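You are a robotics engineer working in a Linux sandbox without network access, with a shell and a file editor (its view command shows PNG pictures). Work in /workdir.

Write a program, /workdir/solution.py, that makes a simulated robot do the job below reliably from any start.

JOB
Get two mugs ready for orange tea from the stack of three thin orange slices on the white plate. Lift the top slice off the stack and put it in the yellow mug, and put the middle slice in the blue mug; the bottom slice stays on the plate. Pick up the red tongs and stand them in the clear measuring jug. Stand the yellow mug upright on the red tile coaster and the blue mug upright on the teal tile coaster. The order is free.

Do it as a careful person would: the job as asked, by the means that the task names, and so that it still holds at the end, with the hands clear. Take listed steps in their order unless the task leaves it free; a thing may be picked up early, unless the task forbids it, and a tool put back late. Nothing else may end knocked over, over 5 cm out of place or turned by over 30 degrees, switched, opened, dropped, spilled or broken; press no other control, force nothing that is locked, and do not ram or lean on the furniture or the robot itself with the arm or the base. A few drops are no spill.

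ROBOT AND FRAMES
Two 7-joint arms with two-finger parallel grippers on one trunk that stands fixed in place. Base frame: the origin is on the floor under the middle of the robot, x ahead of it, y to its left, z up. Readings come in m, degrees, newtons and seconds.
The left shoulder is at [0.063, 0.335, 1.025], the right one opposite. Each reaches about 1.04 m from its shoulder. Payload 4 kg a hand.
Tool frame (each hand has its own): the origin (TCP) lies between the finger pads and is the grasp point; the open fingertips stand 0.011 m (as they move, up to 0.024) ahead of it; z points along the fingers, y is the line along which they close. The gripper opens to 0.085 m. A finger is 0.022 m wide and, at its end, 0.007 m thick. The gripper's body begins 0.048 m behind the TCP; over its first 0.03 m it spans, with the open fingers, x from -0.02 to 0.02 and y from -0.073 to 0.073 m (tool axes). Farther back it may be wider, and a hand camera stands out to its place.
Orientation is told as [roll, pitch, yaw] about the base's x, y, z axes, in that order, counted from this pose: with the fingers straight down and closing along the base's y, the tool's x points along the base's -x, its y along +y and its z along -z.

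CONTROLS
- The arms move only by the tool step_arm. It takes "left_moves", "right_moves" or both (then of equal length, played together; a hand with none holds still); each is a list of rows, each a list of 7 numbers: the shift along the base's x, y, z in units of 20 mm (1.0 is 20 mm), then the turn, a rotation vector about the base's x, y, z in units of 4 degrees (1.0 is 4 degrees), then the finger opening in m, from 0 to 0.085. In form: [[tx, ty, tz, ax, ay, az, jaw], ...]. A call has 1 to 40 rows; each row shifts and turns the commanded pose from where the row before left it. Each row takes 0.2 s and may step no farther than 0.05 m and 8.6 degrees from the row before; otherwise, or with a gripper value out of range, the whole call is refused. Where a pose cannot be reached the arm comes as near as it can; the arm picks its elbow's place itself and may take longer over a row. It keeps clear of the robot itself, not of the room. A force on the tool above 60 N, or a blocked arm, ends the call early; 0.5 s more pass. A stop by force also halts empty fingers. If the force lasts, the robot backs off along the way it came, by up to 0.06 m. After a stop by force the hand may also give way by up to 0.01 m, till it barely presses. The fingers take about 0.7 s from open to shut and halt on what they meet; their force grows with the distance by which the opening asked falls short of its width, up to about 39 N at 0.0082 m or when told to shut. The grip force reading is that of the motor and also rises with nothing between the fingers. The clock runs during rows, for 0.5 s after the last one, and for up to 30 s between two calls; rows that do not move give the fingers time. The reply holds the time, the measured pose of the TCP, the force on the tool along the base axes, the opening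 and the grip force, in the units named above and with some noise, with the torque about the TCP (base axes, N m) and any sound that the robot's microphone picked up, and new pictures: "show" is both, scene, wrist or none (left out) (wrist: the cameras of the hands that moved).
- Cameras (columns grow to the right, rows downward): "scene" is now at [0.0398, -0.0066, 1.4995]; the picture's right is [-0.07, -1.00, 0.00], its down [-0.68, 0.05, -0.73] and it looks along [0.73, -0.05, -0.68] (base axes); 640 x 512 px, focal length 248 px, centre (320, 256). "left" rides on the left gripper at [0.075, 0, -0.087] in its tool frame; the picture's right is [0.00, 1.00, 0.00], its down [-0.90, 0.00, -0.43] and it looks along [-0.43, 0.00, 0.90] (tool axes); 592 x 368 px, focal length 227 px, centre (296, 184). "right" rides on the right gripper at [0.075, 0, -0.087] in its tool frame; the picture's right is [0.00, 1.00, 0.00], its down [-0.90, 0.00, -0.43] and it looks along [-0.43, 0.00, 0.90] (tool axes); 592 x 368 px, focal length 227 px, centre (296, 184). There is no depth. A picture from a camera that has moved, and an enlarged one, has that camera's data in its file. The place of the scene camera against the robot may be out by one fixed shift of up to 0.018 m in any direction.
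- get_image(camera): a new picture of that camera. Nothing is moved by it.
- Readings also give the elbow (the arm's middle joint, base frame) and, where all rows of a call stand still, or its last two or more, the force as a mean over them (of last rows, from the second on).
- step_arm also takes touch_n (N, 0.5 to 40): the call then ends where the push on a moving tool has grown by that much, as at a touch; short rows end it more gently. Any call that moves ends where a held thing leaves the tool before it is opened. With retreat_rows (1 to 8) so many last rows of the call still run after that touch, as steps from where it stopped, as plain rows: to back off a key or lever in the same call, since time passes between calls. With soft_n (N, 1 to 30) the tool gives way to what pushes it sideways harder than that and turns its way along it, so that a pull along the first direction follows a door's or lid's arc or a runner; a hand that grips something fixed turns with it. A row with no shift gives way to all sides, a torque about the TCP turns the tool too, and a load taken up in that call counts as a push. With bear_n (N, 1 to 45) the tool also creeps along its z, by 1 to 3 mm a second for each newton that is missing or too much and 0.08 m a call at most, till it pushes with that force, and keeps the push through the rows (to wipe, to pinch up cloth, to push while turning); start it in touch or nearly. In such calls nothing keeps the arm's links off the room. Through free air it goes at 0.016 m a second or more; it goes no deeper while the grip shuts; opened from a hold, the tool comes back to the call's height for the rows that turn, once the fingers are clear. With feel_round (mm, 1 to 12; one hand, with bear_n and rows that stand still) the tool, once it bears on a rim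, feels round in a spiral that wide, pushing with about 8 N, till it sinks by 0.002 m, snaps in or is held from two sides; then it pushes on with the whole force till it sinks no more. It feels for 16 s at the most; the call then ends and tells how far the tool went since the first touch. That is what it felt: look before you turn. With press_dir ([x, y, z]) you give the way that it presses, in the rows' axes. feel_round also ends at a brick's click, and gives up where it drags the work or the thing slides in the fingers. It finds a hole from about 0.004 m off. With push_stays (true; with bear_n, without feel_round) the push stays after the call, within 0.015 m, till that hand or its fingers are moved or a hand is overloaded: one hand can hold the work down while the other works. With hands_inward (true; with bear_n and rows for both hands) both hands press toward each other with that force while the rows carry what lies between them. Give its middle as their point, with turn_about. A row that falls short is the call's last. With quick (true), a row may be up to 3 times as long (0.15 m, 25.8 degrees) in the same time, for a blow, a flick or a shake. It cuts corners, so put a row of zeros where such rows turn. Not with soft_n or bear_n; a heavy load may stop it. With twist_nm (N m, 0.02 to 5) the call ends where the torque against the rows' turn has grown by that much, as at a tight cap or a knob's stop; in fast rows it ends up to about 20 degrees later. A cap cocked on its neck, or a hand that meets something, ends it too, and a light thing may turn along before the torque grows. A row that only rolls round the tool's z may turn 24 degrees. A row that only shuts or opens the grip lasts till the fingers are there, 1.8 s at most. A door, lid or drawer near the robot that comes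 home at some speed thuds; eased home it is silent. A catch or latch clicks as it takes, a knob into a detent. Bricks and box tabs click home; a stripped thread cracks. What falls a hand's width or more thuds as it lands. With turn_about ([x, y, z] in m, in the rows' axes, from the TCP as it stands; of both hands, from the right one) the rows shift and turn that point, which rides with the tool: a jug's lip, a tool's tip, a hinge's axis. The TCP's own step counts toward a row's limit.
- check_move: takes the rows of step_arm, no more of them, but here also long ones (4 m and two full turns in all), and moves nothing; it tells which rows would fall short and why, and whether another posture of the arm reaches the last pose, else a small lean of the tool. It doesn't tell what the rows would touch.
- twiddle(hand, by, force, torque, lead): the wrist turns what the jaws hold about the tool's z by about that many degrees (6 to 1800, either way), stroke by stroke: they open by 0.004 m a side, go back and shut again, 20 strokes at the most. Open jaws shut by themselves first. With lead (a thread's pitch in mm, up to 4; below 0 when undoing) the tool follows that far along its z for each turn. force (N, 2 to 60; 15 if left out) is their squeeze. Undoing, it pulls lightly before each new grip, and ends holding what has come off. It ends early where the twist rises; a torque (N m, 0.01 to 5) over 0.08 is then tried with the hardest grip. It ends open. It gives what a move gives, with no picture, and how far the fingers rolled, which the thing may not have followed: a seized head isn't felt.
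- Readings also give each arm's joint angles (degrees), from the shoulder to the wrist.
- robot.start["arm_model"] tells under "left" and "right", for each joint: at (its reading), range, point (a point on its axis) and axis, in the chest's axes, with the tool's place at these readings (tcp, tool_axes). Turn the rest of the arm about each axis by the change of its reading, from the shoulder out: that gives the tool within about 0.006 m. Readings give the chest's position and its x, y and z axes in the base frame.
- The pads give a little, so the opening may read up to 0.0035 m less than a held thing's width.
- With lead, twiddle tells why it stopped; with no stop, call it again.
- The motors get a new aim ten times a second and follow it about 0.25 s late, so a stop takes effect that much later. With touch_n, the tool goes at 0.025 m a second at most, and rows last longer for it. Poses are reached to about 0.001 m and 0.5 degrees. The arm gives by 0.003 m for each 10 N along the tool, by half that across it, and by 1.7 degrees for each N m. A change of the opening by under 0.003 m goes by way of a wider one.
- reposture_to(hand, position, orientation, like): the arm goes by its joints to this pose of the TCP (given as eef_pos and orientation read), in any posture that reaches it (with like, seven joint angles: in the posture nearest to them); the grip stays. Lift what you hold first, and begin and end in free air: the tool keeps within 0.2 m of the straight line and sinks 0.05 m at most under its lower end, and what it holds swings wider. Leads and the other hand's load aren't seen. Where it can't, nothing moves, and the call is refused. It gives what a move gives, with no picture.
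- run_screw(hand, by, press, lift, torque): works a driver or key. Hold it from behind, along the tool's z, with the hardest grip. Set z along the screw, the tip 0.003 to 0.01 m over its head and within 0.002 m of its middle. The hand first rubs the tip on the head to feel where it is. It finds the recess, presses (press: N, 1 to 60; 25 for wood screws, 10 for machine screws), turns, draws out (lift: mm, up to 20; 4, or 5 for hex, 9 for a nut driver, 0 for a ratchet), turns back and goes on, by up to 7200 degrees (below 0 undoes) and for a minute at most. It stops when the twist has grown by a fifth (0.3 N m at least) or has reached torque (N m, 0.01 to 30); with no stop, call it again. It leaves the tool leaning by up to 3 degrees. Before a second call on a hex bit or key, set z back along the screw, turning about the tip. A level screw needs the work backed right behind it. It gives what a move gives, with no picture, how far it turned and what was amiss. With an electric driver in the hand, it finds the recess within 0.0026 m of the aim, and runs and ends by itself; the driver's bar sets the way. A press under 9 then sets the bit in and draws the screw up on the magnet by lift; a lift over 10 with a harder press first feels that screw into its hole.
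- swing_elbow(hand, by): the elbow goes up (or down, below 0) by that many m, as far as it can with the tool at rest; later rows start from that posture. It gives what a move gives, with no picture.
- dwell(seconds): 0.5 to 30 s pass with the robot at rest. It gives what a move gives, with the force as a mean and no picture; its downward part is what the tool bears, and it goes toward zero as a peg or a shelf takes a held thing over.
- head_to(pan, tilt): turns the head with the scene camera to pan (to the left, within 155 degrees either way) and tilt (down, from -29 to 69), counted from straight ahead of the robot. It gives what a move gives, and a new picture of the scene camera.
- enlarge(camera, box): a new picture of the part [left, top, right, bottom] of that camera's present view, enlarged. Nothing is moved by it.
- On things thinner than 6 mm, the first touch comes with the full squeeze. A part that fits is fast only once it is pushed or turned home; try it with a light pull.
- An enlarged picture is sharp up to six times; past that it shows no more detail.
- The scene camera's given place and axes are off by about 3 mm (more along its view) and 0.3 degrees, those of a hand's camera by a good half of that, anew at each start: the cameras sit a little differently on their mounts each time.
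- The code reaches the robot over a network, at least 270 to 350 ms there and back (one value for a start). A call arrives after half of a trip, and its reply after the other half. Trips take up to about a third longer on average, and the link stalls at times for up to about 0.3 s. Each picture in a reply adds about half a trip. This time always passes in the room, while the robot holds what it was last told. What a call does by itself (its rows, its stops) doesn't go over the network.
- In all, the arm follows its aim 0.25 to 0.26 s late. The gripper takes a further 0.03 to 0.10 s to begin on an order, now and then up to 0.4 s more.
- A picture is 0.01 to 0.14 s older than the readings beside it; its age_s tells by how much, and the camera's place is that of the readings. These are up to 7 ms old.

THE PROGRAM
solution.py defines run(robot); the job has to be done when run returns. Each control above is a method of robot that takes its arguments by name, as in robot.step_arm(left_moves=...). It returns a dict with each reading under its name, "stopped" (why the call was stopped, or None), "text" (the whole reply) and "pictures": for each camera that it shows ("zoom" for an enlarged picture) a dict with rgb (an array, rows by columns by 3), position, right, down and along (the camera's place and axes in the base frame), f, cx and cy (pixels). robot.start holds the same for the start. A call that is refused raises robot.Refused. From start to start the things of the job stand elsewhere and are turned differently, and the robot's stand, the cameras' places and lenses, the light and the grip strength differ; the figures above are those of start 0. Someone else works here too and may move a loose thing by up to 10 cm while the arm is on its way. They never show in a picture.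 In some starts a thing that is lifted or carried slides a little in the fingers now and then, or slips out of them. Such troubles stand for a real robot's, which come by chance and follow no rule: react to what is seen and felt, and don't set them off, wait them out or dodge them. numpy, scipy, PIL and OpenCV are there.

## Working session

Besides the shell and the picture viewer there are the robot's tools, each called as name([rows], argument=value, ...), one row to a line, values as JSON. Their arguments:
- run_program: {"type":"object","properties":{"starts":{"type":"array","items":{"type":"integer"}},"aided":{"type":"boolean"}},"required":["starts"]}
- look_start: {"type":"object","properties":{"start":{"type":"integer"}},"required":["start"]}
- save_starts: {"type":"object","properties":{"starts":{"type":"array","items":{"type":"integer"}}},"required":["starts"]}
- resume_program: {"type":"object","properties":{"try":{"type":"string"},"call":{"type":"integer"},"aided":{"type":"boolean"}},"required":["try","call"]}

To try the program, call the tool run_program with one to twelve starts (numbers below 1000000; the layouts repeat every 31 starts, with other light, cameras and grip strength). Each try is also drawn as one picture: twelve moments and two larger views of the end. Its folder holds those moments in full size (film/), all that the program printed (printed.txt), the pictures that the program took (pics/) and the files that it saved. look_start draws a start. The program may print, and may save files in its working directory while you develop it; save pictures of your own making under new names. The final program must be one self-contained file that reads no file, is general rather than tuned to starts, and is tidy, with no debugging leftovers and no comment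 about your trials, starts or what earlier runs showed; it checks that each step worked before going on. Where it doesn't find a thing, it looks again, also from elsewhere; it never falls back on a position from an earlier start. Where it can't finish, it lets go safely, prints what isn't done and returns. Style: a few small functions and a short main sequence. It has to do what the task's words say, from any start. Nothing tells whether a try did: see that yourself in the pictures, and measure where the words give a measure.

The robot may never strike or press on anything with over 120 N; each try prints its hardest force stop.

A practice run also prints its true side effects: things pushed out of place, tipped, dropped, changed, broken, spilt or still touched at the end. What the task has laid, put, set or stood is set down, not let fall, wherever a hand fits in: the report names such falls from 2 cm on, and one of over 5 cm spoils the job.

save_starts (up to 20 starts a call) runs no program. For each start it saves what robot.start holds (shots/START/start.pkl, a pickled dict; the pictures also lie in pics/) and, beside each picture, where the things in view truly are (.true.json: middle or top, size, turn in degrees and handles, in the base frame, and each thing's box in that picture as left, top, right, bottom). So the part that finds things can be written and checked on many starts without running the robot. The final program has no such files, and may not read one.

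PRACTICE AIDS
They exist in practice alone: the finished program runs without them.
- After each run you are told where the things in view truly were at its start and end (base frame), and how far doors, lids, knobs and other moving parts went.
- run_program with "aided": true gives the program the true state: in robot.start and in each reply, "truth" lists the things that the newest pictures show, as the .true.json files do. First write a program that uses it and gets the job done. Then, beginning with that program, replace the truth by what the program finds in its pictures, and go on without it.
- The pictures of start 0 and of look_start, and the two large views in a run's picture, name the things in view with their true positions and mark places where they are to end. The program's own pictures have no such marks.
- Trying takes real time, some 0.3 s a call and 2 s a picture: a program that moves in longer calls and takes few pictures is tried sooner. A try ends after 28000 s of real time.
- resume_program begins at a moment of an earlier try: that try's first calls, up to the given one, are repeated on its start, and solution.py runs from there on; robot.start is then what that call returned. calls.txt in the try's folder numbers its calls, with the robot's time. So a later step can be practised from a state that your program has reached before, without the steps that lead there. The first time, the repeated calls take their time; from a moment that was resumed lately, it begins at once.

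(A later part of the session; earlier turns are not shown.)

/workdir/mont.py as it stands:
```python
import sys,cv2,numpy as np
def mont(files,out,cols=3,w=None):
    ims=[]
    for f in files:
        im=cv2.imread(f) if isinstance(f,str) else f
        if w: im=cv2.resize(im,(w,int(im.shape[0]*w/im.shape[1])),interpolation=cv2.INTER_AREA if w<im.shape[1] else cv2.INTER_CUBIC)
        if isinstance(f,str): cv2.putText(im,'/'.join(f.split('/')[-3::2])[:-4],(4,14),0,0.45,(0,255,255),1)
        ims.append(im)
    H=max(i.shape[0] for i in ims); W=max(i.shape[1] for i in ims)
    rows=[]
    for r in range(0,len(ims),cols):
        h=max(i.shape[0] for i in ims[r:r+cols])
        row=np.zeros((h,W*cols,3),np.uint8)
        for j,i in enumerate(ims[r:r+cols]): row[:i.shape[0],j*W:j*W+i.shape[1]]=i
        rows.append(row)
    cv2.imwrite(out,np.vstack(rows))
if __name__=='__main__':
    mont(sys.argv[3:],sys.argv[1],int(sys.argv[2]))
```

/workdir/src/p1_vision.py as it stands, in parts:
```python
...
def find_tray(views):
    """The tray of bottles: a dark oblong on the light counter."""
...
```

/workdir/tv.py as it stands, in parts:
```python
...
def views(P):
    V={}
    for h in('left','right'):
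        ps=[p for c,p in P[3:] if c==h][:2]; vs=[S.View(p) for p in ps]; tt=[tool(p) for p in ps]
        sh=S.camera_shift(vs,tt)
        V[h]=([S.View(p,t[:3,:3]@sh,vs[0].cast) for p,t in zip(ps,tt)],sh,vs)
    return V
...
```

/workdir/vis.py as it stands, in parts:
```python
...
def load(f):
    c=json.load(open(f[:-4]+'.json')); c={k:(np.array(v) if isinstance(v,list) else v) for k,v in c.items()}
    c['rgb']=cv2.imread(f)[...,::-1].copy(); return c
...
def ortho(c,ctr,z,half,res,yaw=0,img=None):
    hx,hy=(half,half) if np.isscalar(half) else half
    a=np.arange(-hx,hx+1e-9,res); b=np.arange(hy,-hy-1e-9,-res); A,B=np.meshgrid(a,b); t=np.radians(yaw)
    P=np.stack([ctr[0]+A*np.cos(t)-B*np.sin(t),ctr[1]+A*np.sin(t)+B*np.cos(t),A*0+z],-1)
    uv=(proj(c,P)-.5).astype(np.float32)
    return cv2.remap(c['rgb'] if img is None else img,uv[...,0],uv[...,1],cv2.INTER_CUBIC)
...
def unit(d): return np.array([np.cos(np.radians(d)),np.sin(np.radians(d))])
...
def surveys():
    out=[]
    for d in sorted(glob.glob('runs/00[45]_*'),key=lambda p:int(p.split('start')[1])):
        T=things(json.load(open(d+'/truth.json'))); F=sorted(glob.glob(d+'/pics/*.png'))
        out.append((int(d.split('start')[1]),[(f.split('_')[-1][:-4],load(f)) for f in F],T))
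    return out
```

View /workdir/v/a.png

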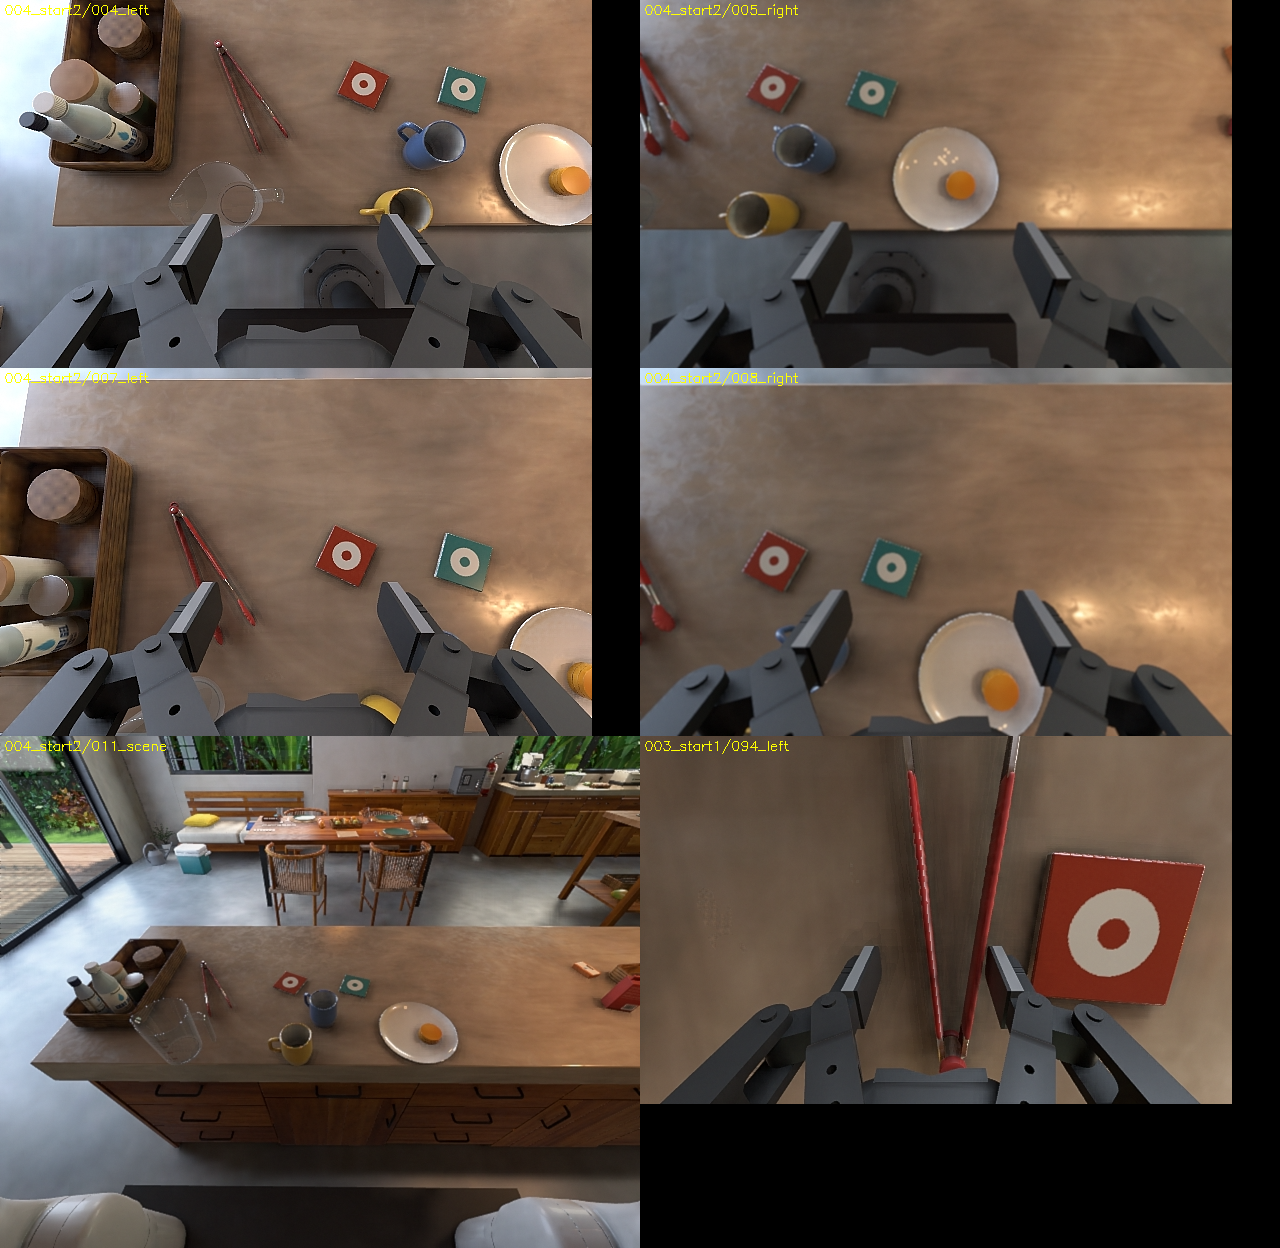

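```bash
cd /workdir && cat explore2.py; grep -E '^(go|grip)' runs/003_start1/printed.txt | cut -c1-260 | head -70
```

```text
def run(robot):
    b=Bot(robot); b.natural()
    S=np.array([.56,-.27,.904]); Y=np.array([.632,.03,.965]); B=np.array([.487,-.009,.965]); Z=np.array([0,0,1.])
    for k,(M,az,tilt) in enumerate([(Y,32,25),(B,37,0)]):
        R=aim(10,0)
        b.go('right',S+.12*Z,R,jaw=0); b.pic('right')
        b.go('right',S+(.035-.008*k)*Z)
        b.go('right',S,step=.002,touch_n=2.5); print('top at',b.pos('right')[2]-tipz(0))
        b.go('right',S+.04*Z); b.grip('right',.072)
        b.go('right',S+(tipz(.058)-.006-.008*k)*Z,step=.01)
        b.grip('right',.052); b.pic('right')
        b.go('right',S+.04*Z,step=.01); b.pic('right')
        b.go('right',S+.11*Z)
        R=aim(az,tilt); off=R[:,2]*(tipz(.058)-.002)
        b.go('right',M+.05*Z-off,R); b.pic('right',names=['slice','mug'])
        b.go('right',M+(.006+.011*np.sin(np.radians(tilt)))*Z-off,R,step=.01); b.pic('right'); b.zoom(M,.1)
        o=b.grip('right',.07); print(o['text'])
        b.go('right',M+.06*Z-off,R); b.pic('right',names=['slice','mug'])
    b.go('right',[.5,-.1,1.1],aim(30,20),jaw=.085)
    # blue mug, handle at 83 deg; teal coaster
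    R=aim(60,45); G=B-.022*Z
    b.go('right',G-R[:,2]*.08+.03*Z,R); b.pic('right')
    b.go('right',G-R[:,2]*.06,R); b.pic('right')
    b.go('right',G,R,step=.01,touch_n=4); b.pic('right'); b.zoom(B,.15)
    b.grip('right',0); b.pic('right',names=['mug'])
    b.go('right',G+.04*Z,step=.01); b.grip('right',0); b.pic('right',names=['mug'])
    C=np.array([.768,-.148,.883]); R=aim(15,45)
    b.go('right',[.58,-.12,G[2]+.05],aim(35,45)); b.pic('right')
    b.go('right',C+(.068+.035)*Z,R); b.pic('right',names=['mug']); b.zoom(C,.15)
    b.go('right',C+(.068+.008)*Z,R)
    b.go('right',C+(.06)*Z,R,step=.002,touch_n=4)
    b.grip('right',.085)
    b.go('right',b.pos('right')-R[:,2]*.08,step=.02); b.pic('right',names=['mug','slice'])
    b.go('right',[.35,-.6,1.25],aim(-40,20))
    # tongs: hinge at y=.15, tips at y=.42
    R=aim(90,35); G=np.array([.642,.215,.875+.005+tipz(.02)*np.cos(np.radians(35))+.011*np.sin(np.radians(35))])
    b.go('left',[.55,.3,1.2],aim(30,20))
    b.go('left',G+.15*Z,aim(90,15),jaw=.06); b.pic('left')
    b.go('left',G+.05*Z,aim(90,15)); b.pic('left')
    R=aim(90,15); G[2]=.875+.004+tipz(.02)*np.cos(np.radians(15))+.011*np.sin(np.radians(15))
    b.go('left',G,R,step=.01,touch_n=4); b.pic('left'); b.zoom(G,.15)
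    for j in (.03,.02,.01,0): b.grip('left',j)
    b.pic('left',names=['tongs'])
    b.go('left',G+.05*Z,step=.01); b.grip('left',0); b.pic('left',names=['tongs']); b.zoom(G,.2)
go left [0.3371 0.167  1.211 ] err mm [ 0.1  0.1 -0.5] deg 0.4 F [0.4, 0.1, -0.2] 0.0853 0.1 J [30.1, 2.2, 0.1, 74.0, -0.3, 103.8, 1.3] E [0.0787, 0.3277, 1.4471]  [] t 4.5 real 9.4 []
go left [0.35 0.6  1.25] err mm [-1.2  4.2  0.7] deg 0.3 F [0.0, 0.4, -0.7] 0.0853 0.1 J [-0.2, -2.5, 42.3, 74.0, 0.9, 88.1, 2.7] E [0.0447, 0.3394, 1.4444]  [] t 7.6 real 5.7 []
go right [ 0.3462 -0.1467  1.2114] err mm [ 0.   0.5 -1.2] deg 0.1 F [-0.1, 0.4, 0.0] 0.085 0.1 J [34.6, 4.7, 2.5, 71.4, -0.3, 103.9, 1.4] E [0.0896, -0.3146, 1.4451]  [] t 12.3 real 8.8 []
go right [ 0.35 -0.6   1.25] err mm [4.4 0.  3. ] deg 0.0 F [-0.1, -0.1, -1.0] 0.085 0.1 J [3.8, -2.5, 45.1, 73.5, 1.3, 88.3, 1.7] E [0.0449, -0.3383, 1.4443]  [] t 16.3 real 5.8 []
go right [ 0.56  -0.27   1.024] err mm [-0.3  2.3  0.2] deg 0.1 F [-0.2, -0.5, 0.2] 0.0 25.8 J [20.8, 28.4, 23.3, 74.5, -11.1, 79.3, 12.1] E [0.2485, -0.2651, 1.3951]  [] t 21.2 real 7.2 []
go right [ 0.56  -0.27   0.939] err mm [-2.7  0.8  0.9] deg 0.2 F [-1.1, -0.8, -0.9] 0.0 25.6 J [20.3, 31.9, 21.7, 84.9, -12.3, 65.7, 13.6] E [0.2729, -0.2582, 1.3812]  [] t 23.4 real 3.6 []
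go right [ 0.56  -0.27   0.904] err mm [-0.4 -0.3 23.7] deg 0.1 F [-0.1, -0.1, 1.3] 0.0 23.4 J [19.9, 32.9, 21.3, 85.6, -12.7, 64.0, 14.0] E [0.2787, -0.2557, 1.3755] stopped in row 8 (right hand): the force on the tool changed by as muc [] t 25.8 real 6.2 []
go right [ 0.56  -0.27   0.944] err mm [ 0.1  0.2 -0.2] deg 0.0 F [-0.4, 0.3, 0.8] 0.0 25.6 J [19.9, 32.0, 21.5, 83.9, -12.2, 66.5, 13.5] E [0.2732, -0.2591, 1.3812]  [] t 27.0 real 3.4 []
grip right 0.072 0.0715 0.0 [0.3, -0.1, 0.5] [0.0, -0.03, 0.02] None ['left_mean force[-0.14, 0.1, -0.02]', 'right_mean force[-0.36, -0.19, 0.2]', "right joints allow a turn about the tool's z of[230.0, -220.0]"]
go right [ 0.56   -0.27    0.9175] err mm [-0.5 -0.5  1.6] deg 0.0 F [0.5, 0.2, 0.3] 0.0715 0.1 J [19.6, 33.4, 20.9, 86.4, -12.7, 62.6, 14.0] E [0.2819, -0.2569, 1.3746]  [] t 31.0 real 5.0 []
grip right 0.052 0.0551 8.4 [-0.6, 0.0, 1.0] [-0.01, -0.02, 0.0] None ['left_mean force[0.12, -0.01, -0.17]', 'right_mean force[-0.06, -0.03, 0.27]', "right joints allow a turn about the tool's z of[230.0, -220.0]"]
go right [ 0.56  -0.27   0.944] err mm [-0.4 -0.8  0.1] deg 0.0 F [0.6, -0.3, -0.4] 0.0551 8.2 J [19.7, 31.8, 21.1, 84.0, -11.9, 66.4, 13.4] E [0.2746, -0.2605, 1.3827]  [] t 34.5 real 5.0 []
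go right [ 0.56  -0.27   1.014] err mm [-0.4 -0.9  1.6] deg 0.1 F [0.3, 0.3, -0.8] 0.0551 7.9 J [19.5, 28.4, 21.4, 75.9, -10.2, 77.6, 11.8] E [0.2533, -0.2676, 1.3936]  [] t 36.2 real 4.1 []
go right [0.6257 0.0261 1.0309] err mm [0.6 0.4 0.8] deg 0.2 F [0.8, -1.1, -1.1] 0.0551 8.4 J [39.4, 33.5, 13.5, 68.6, -10.4, 54.1, 6.7] E [0.2467, -0.1864, 1.3751]  [] t 38.7 real 7.3 []
go right [0.6257 0.0261 0.9915] err mm [-1.2  0.1 -0. ] deg 0.3 F [-0.1, -0.4, -0.3] 0.0551 7.7 J [39.4, 34.5, 12.7, 74.6, -10.7, 46.7, 7.4] E [0.2463, -0.1829, 1.3734]  [] t 40.9 real 5.1 []
grip right 0.07 0.0702 0.0 [-0.7, 0.4, -0.5] [0.0, 0.01, -0.03] None ['left_mean force[-0.34, -0.11, -0.16]', 'right_mean force[-0.02, 0.03, 0.19]', "right joints allow a turn about the tool's z of[210.0, -210.0]"]
go right [0.6257 0.0261 1.0409] err mm [-1.5 -2.5 -1.1] deg 0.2 F [-0.3, -0.4, -0.6] 0.0702 0.0 J [39.2, 32.5, 13.0, 68.9, -9.7, 54.3, 6.4] E [0.2395, -0.1902, 1.3787]  [] t 44.7 real 2.8 []
go right [ 0.56  -0.27   1.024] err mm [-2. -1. -2.] deg 0.2 F [0.0, -0.5, 0.5] 0.0002 23.4 J [20.0, 28.0, 22.4, 75.5, -10.6, 78.4, 12.0] E [0.251, -0.2669, 1.397]  [] t 47.6 real 6.0 []
go right [ 0.56  -0.27   0.931] err mm [ 0.3 -2.   2.7] deg 0.1 F [0.1, 0.3, 1.7] 0.0002 23.0 J [19.3, 32.4, 20.7, 85.0, -12.0, 64.7, 13.5] E [0.2772, -0.2582, 1.3793]  [] t 49.6 real 3.9 []
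go right [ 0.56  -0.27   0.904] err mm [ 0.  -0.2 15.6] deg 0.1 F [0.0, 1.9, 0.7] 0.0002 22.8 J [19.3, 33.3, 20.3, 86.4, -12.3, 62.5, 13.6] E [0.2829, -0.2606, 1.3755] stopped in row 9 (right hand): the force on the tool changed by as muc [] t 52.2 real 6.3 []
go right [ 0.56  -0.27   0.944] err mm [-1.3 -1.7  0.1] deg 0.1 F [-0.1, 0.6, -0.8] 0.0002 23.5 J [19.3, 31.5, 20.5, 84.5, -11.5, 65.9, 13.1] E [0.2722, -0.2623, 1.3837]  [] t 53.3 real 3.3 []
grip right 0.072 0.0723 0.0 [-0.5, 1.1, 0.7] [0.04, 0.02, 0.04] None ['left_mean force[-0.15, -0.09, -0.04]', 'right_mean force[-0.25, -0.07, 0.1]', "right joints allow a turn about the tool's z of[230.0, -220.0]"]
go right [ 0.56   -0.27    0.9095] err mm [ 0.5 -0.4  0.3] deg 0.0 F [0.4, -0.2, -0.3] 0.0723 0.1 J [18.9, 34.0, 19.7, 87.1, -12.3, 61.1, 13.6] E [0.2868, -0.2587, 1.3744]  [] t 56.8 real 3.2 []
grip right 0.052 0.0551 9.2 [-1.4, -0.4, 2.7] [-0.04, 0.01, -0.02] None ['left_mean force[0.32, 0.08, 0.01]', 'right_mean force[-0.1, -0.02, 1.37]', "right joints allow a turn about the tool's z of[230.0, -220.0]"]
go right [ 0.56  -0.27   0.944] err mm [ 0.6 -0.1 -0.5] deg 0.1 F [0.1, 0.0, -0.6] 0.0551 8.4 J [19.1, 31.8, 20.0, 84.1, -11.3, 66.0, 12.7] E [0.2749, -0.265, 1.3801]  [] t 60.9 real 5.2 []
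go right [ 0.56  -0.27   1.014] err mm [ 0.3  0.3 -3.1] deg 0.0 F [0.1, 0.7, 0.3] 0.0551 8.9 J [19.0, 28.6, 20.3, 76.3, -9.7, 76.7, 11.2] E [0.2539, -0.2686, 1.3954]  [] t 63.5 real 6.2 []
go right [ 0.487  -0.009   1.0325] err mm [-0.1  0.6 -1.3] deg 0.3 F [0.2, -0.3, -1.3] 0.0551 9.0 J [42.9, 32.1, 11.2, 65.5, -5.8, 83.1, 4.2] E [0.2298, -0.1791, 1.3815]  [] t 65.7 real 6.9 []
go right [ 0.487  -0.009   0.9885] err mm [-0.3 -0.5 -0.5] deg 0.2 F [0.1, 0.9, -0.5] 0.0551 8.3 J [42.6, 33.1, 10.6, 72.0, -6.1, 75.5, 4.8] E [0.233, -0.1764, 1.3778]  [] t 68.1 real 5.3 []
grip right 0.07 0.0704 0.0 [-0.7, 0.2, 0.2] [0.04, 0.01, -0.02] None ['left_mean force[-0.22, 0.17, 0.01]', 'right_mean force[-0.01, -0.1, -0.02]', "right joints allow a turn about the tool's z of[210.0, -210.0]"]
go right [ 0.487  -0.009   1.0425] err mm [-0.4  0.9 -1.3] deg 0.2 F [-0.9, -0.4, -0.9] 0.0704 0.0 J [42.4, 31.7, 10.5, 64.4, -5.7, 84.3, 4.1] E [0.2303, -0.1861, 1.3817]  [] t 71.8 real 2.2 []
go right [ 0.5 -0.1  1.1] err mm [ 2.4 -1.8  1.5] deg 0.4 F [0.7, 0.2, 0.6] 0.0853 0.1 J [36.5, 11.0, 12.9, 87.4, -5.1, 62.1, 7.6] E [0.1282, -0.2865, 1.4366]  [] t 74.2 real 3.6 []
go right [ 0.4587 -0.058   1.0296] err mm [ 0.2 -1.5 -1.2] deg 0.1 F [0.2, -1.1, -0.1] 0.0853 0.0 J [5.3, 7.8, -11.3, 120.7, -62.2, 32.0, 93.0] E [0.1162, -0.3321, 1.4428]  [] t 77.6 real 6.3 []
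go right [ 0.4658 -0.0457  0.9854] err mm [ 1.  -1.5 -3.3] deg 0.2 F [-0.4, -0.5, 0.0] 0.0853 0.1 J [4.7, 14.7, -14.9, 123.4, -76.2, 25.4, 108.7] E [0.1642, -0.3268, 1.4307]  [] t 79.4 real 2.8 []
go right [ 0.487 -0.009  0.943] err mm [-12.8 -25.3  26.5] deg 0.1 F [0.0, -0.7, 0.0] 0.0853 0.1 J [5.7, 17.6, -16.5, 122.8, -81.2, 22.6, 113.1] E [0.1855, -0.3228, 1.4242] stopped in row 3 (right hand): the force on the tool changed by as muc [] t 82.0 real 5
grip right 0 0.0781 32.9 [0.4, -1.7, 2.5] [0.04, -0.06, -0.04] None ['left_mean force[-0.08, 0.0, 0.08]', 'right_mean force[0.88, -1.24, 2.53]', "right joints allow a turn about the tool's z of[290.0, -210.0]"]
go right [ 0.487 -0.009  0.983] err mm [0.  0.2 1.3] deg 0.3 F [-0.2, 0.9, -3.0] 0.0781 32.2 J [10.5, 18.0, -14.8, 117.8, -71.9, 21.8, 100.5] E [0.1886, -0.3142, 1.4232]  [] t 87.1 real 5.4 []
grip right 0 0.0781 32.6 [0.3, 0.3, -2.7] [-0.05, 0.02, 0.02] None ['left_mean force[0.09, -0.13, 0.14]', 'right_mean force[-0.11, 0.01, -3.13]', "right joints allow a turn about the tool's z of[280.0, -210.0]"]
go right [ 0.58  -0.12   0.993] err mm [0.7 0.4 1.4] deg 0.2 F [0.2, 0.6, -2.4] 0.0781 32.8 J [7.6, 17.2, -7.5, 116.0, -71.9, 13.4, 87.8] E [0.1841, -0.3185, 1.4266]  [] t 90.5 real 5.5 []
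go right [ 0.768 -0.148  0.986] err mm [-2.3 -1.  -0.2] deg 0.3 F [-0.3, -0.5, -2.4] 0.0781 32.6 J [30.3, 36.6, 27.0, 87.1, -52.8, 20.3, 44.8] E [0.2813, -0.2072, 1.36]  [] t 93.0 real 6.2 []
go right [ 0.768 -0.148  0.959] err mm [ 0.1 -1.5 19.1] deg 1.6 F [-3.8, -0.1, 15.4] 0.0781 32.8 J [26.8, 36.6, 21.1, 88.9, -56.0, 15.2, 49.8] E [0.2874, -0.2236, 1.3599]  [] t 95.1 real 3.8 []
go right [ 0.768 -0.148  0.943] err mm [ 0.2 -1.7 35.5] deg 1.0 F [-0.5, -0.1, 0.0] 0.0781 32.6 J [27.8, 36.7, 22.8, 88.3, -54.6, 16.7, 47.7] E [0.2861, -0.2151, 1.3626] stopped in row 4 (right hand): the force on the tool changed by as muc [] t 96.7 real 4.6 
grip right 0.085 0.0853 0.0 [-0.2, 0.2, 0.0] [-0.02, 0.03, 0.03] None ['left_mean force[-0.06, 0.27, -0.2]', 'right_mean force[0.0, 0.01, 0.19]', "right joints allow a turn about the tool's z of[230.0, -230.0]"]
go right [ 0.7127 -0.1635  1.034 ] err mm [-1.   2.5 -1.3] deg 1.0 F [0.0, -0.1, -0.5] 0.0853 0.0 J [35.9, 27.1, 31.9, 94.8, -46.4, 21.5, 40.2] E [0.2212, -0.2213, 1.3971]  [] t 99.9 real 3.6 []
go right [ 0.35 -0.6   1.25] err mm [-1.6 -3.4  0.7] deg 1.0 F [-0.6, -1.2, -0.4] 0.0853 0.0 J [50.2, -14.7, 72.1, 73.8, 18.9, 91.5, -12.3] E [0.0035, -0.4138, 1.4301]  [] t 104.5 real 8.7 []
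go left [0.55 0.3  1.2 ] err mm [ 1.7  5.3 -0.5] deg 0.5 F [-0.9, 0.8, -0.4] 0.0853 0.2 J [21.8, 13.7, 15.4, 66.1, 8.6, 85.0, -37.0] E [0.1549, 0.2981, 1.4328]  [] t 108.1 real 5.9 []
go left [0.642  0.215  1.0563] err mm [-0.8  4.4  2.9] deg 0.5 F [0.5, -0.8, 0.1] 0.0605 0.0 J [25.3, 46.1, 23.9, 37.7, -2.5, 101.2, -98.0] E [0.3387, 0.2039, 1.3152]  [] t 111.5 real 4.5 []
go left [0.642  0.215  0.9563] err mm [-1.5  3.4  2.2] deg 0.3 F [0.1, -0.3, 0.4] 0.0605 0.1 J [28.7, 47.1, 25.6, 55.4, -3.9, 83.4, -99.5] E [0.3351, 0.1858, 1.3085]  [] t 113.5 real 2.0 []
go left [0.642  0.215  0.9054] err mm [-0.5  4.7  6.2] deg 0.3 F [0.0, 0.4, 0.4] 0.0605 0.1 J [28.9, 49.2, 25.2, 60.3, -4.4, 76.7, -100.1] E [0.3458, 0.1811, 1.2981] stopped in row 6 (left hand): the force on the tool changed by as much [] t 117.1 real 4.0 []
grip left 0.03 0.0315 4.0 [0.6, 0.2, 2.5] [0.04, -0.01, 0.01] None ['left_mean force[0.16, -0.21, 1.0]', 'right_mean force[0.11, 0.01, 0.19]', "left joints allow a turn about the tool's z of[310.0, -100.0]"]
grip left 0.02 0.0212 4.5 [-0.8, 0.2, 1.4] [0.05, 0.01, -0.02] None ['left_mean force[-0.44, 0.12, 2.43]', 'right_mean force[-0.17, -0.19, 0.17]', "left joints allow a turn about the tool's z of[310.0, -100.0]"]
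grip left 0.01 0.014 13.4 [0.5, -0.2, 0.1] [0.03, -0.02, -0.02] None ['left_mean force[0.06, -0.08, 0.67]', 'right_mean force[0.05, -0.13, -0.05]', "left joints allow a turn about the tool's z of[310.0, -100.0]"]
grip left 0 0.014 32.3 [0.1, 0.2, -0.2] [0.0, -0.02, 0.04] None ['left_mean force[0.11, -0.02, -0.08]', 'right_mean force[0.12, -0.01, 0.13]', "left joints allow a turn about the tool's z of[310.0, -100.0]"]
go left [0.642  0.215  0.9554] err mm [ 0.9 -0.9  0.4] deg 0.2 F [0.0, 0.4, -1.1] 0.014 32.6 J [28.8, 47.8, 25.5, 54.5, -4.0, 83.7, -99.7] E [0.3393, 0.1823, 1.3024]  [] t 128.2 real 5.6 []
grip left 0 0.014 32.7 [1.3, -0.1, -2.2] [-0.11, 0.02, -0.05] None ['left_mean force[-0.43, -0.15, -1.3]', 'right_mean force[-0.3, -0.06, -0.1]', "left joints allow a turn about the tool's z of[300.0, -90.0]"]
```

```bash
cd /workdir && python3 - <<'E'
import pickle,numpy as np
st=pickle.load(open('shots/0/start.pkl','rb'))
print([k for k in st]); 
for j in st['arm_model']['left']['joints'] if 'joints' in st['arm_model']['left'] else [st['arm_model']['left']]: print(j)
for s in range(20):
    st=pickle.load(open(f'shots/{s}/start.pkl','rb')); print(s,st['chest position'],st['left_eef_pos'],st['left_orientation'],st['right_eef_pos'],st['left_elbow'])
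E
```

```text
['stopped', 'text', 'clock', 'left_eef_pos', 'left_orientation', 'left_force', 'left_wrist_torque', 'left_width', 'left_gripper_force', 'left_joint angles', 'left_elbow', 'right_eef_pos', 'right_orientation', 'right_force', 'right_wrist_torque', 'right_width', 'right_gripper_force', 'right_joint angles', 'right_elbow', 'chest position', 'chest axes', 'head pan, tilt', 'pictures', 'arm_model']
{'at': [28.75, 11.47, -11.9, 63.5, 2.44, 105.26, 140.17], 'range': [[-175.0, 175.0], [-126.0, 126.0], [-175.0, 175.0], [2.0, 145.0], [-175.0, 175.0], [-117.0, 117.0], [-175.0, 175.0]], 'point': [[0.06, 0.33, -0.1284], [0.0626, 0.3347, 0.0], [0.1023, 0.3202, 0.2062], [0.1349, 0.2952, 0.4126], [0.2853, 0.1617, 0.4677], [0.3637, 0.0962, 0.4956], [0.3636, 0.096, 0.3282]], 'axis': [[0.0, 0.0, -1.0], [0.481, 0.8767, 0.0], [0.1744, -0.0957, 0.98], [0.6479, 0.7606, -0.041], [0.7414, -0.6173, 0.2632], [0.6398, 0.7685, 0.0001], [0.0001, 0.0, -1.0]], 'slides': [False, False, False, False, False, False, False], 'tcp': [0.3636, 0.096, 0.1861], 'tool_axes': [[-1.0, -0.0009, -0.0001], [-0.0009, 1.0, 0.0], [0.0001, 0.0, -1.0]]}
0 [0.0, 0.0001, 1.0249] [0.3637, 0.096, 1.2108] [0.0, 0.0, 0.1] [0.3104, -0.2133, 1.2109] [0.1377, 0.2958, 1.4334]
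1 [0.0, -0.0001, 1.0248] [0.3371, 0.167, 1.211] [0.0, 0.0, 0.0] [0.3464, -0.1468, 1.2113] [0.0757, 0.3292, 1.4464]
2 [-0.0001, -0.0, 1.0249] [0.3376, 0.1657, 1.2473] [0.0, 0.0, 0.0] [0.3487, -0.1412, 1.211] [0.0902, 0.3222, 1.4448]
3 [0.0, -0.0001, 1.0247] [0.3626, 0.1007, 1.211] [0.0, 0.0, 0.0] [0.3501, -0.1377, 1.2109] [0.1243, 0.2925, 1.44]
4 [-0.0001, 0.0, 1.0246] [0.3578, 0.1163, 1.2112] [0.0, 0.0, 0.0] [0.2911, -0.5889, 1.2111] [0.1169, 0.3029, 1.4407]
5 [0.0002, 0.0001, 1.0247] [0.3405, 0.1599, 1.2111] [0.0, 0.0, 0.0] [0.355, -0.1245, 1.211] [0.0831, 0.3239, 1.4468]
6 [0.0001, 0.0002, 1.0248] [0.3718, 0.0572, 1.2375] [0.0, 0.0, 0.0] [0.3594, -0.2877, 1.2108] [0.1621, 0.2565, 1.4271]
7 [-0.0001, 0.0001, 1.0247] [0.3619, 0.1025, 1.211] [0.0, 0.0, 0.0] [0.3404, -0.1598, 1.2112] [0.1275, 0.2927, 1.439]
8 [-0.0001, -0.0001, 1.0247] [0.3552, 0.1241, 1.211] [0.0, 0.0, 0.0] [0.3487, -0.1414, 1.2386] [0.1141, 0.3074, 1.442]
9 [-0.0001, 0.0002, 1.0247] [0.3216, 0.1955, 1.2366] [0.0, 0.0, 0.0] [0.3678, -0.0789, 1.2113] [0.0572, 0.3357, 1.4485]
10 [0.0001, 0.0, 1.0247] [0.3662, 0.0857, 1.2337] [0.0, 0.0, 0.0] [0.3655, -0.2793, 1.211] [0.1374, 0.2717, 1.4347]
11 [-0.0001, 0.0001, 1.0249] [0.3358, 0.1698, 1.211] [0.0, 0.0, 0.0] [0.3487, -0.1414, 1.2403] [0.0744, 0.3258, 1.4463]
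12 [0.0, 0.0001, 1.0249] [0.3438, 0.1525, 1.2381] [0.0, 0.0, 0.0] [0.3636, -0.0971, 1.211] [0.0968, 0.3185, 1.4414]
13 [0.0, -0.0001, 1.0248] [0.3461, 0.1475, 1.2111] [0.0, 0.0, 0.0] [0.3539, -0.128, 1.211] [0.0972, 0.3211, 1.4429]
14 [0.0001, 0.0001, 1.0247] [0.3608, 0.1065, 1.211] [0.0, 0.0, 0.0] [0.3026, -0.5826, 1.2111] [0.1246, 0.2904, 1.4382]
15 [-0.0001, 0.0001, 1.0249] [0.3357, 0.1699, 1.211] [0.0, 0.0, 0.0] [0.3611, -0.1053, 1.2417] [0.0718, 0.3291, 1.4425]
16 [0.0, 0.0, 1.0246] [0.3152, 0.2056, 1.2109] [0.0, 0.0, 0.0] [0.3568, -0.1193, 1.2113] [0.0526, 0.3624, 1.4459]
17 [-0.0001, 0.0001, 1.0249] [0.3596, 0.1104, 1.211] [0.0, 0.0, 0.0] [0.3406, -0.1599, 1.2108] [0.1207, 0.2991, 1.4409]
18 [0.0, 0.0001, 1.0247] [0.354, 0.1274, 1.2469] [0.0, 0.0, 0.0] [0.334, -0.1731, 1.2111] [0.1166, 0.2991, 1.4423]
19 [-0.0, -0.0001, 1.0247] [0.3552, 0.1239, 1.2454] [0.0, 0.0, 0.0] [0.2973, -0.5874, 1.2111] [0.1193, 0.2951, 1.4376]
```

```bash
cd /workdir && cat > t1.py <<'E'
from tv import *
from mont import mont
ims=[]
for s,P,T in surveys():
    V=views(P); vs=V['left'][0]+V['right'][0]; tr=S.find_tray(vs)
    ctr=np.array([.75,.5]); 
    a=ortho(P[3][1],ctr,.875+.054,(.36,.26),.002); b=ortho(P[5][1],ctr,.875+.054,(.36,.26),.002)
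    a[:,180:]=b[:,180:]; im=a[...,::-1].copy()
    C=np.array([tr.at[:2]+unit(tr.turn)*.2*i+unit(tr.turn+90)*.12*j for i,j in((1,1),(1,-1),(-1,-1),(-1,1))])
    px=np.stack([(C[:,0]-ctr[0]+.36)/.002,(ctr[1]+.26-C[:,1])/.002],1).astype(np.int32)
    cv2.polylines(im,[px],True,(0,255,0),1); cv2.putText(im,'%d %.2f'%(s,tr.match),(5,15),0,.5,(0,255,255),1); ims.append(im)
mont(ims,'v/a.png',4)
E
python3 t1.py
```

```text
(no output)
```

View /workdir/v/a.png

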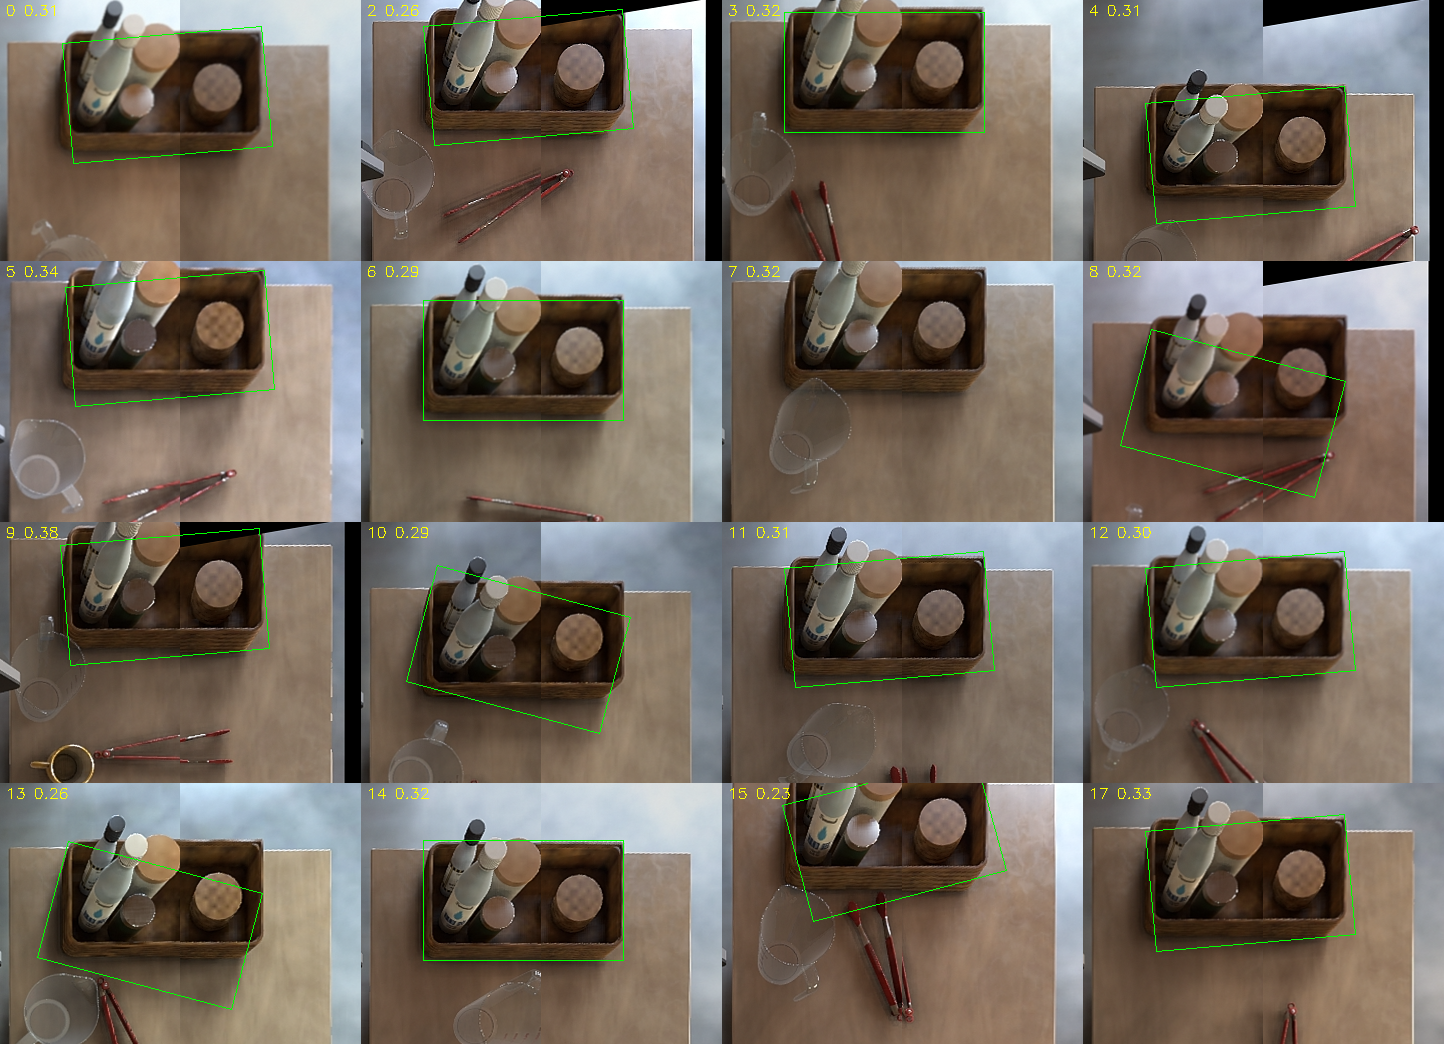

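```bash
cd /workdir && P=runs/003_start1/pics; python3 mont.py v/a.png 3 $P/024_right.png $P/027_right.png $P/031_right.png $P/049_right.png $P/051_right.png $P/056_right.png $P/062_right.png $P/072_right.png $P/074_right.png $P/076_right.png $P/084_right.png $P/104_left.png; python3 -c "
import cv2; im=cv2.imread('v/a.png'); cv2.imwrite('v/a.png',cv2.resize(im,None,fx=.8,fy=.8,interpolation=cv2.INTER_AREA))"
```

```text
(no output)
```

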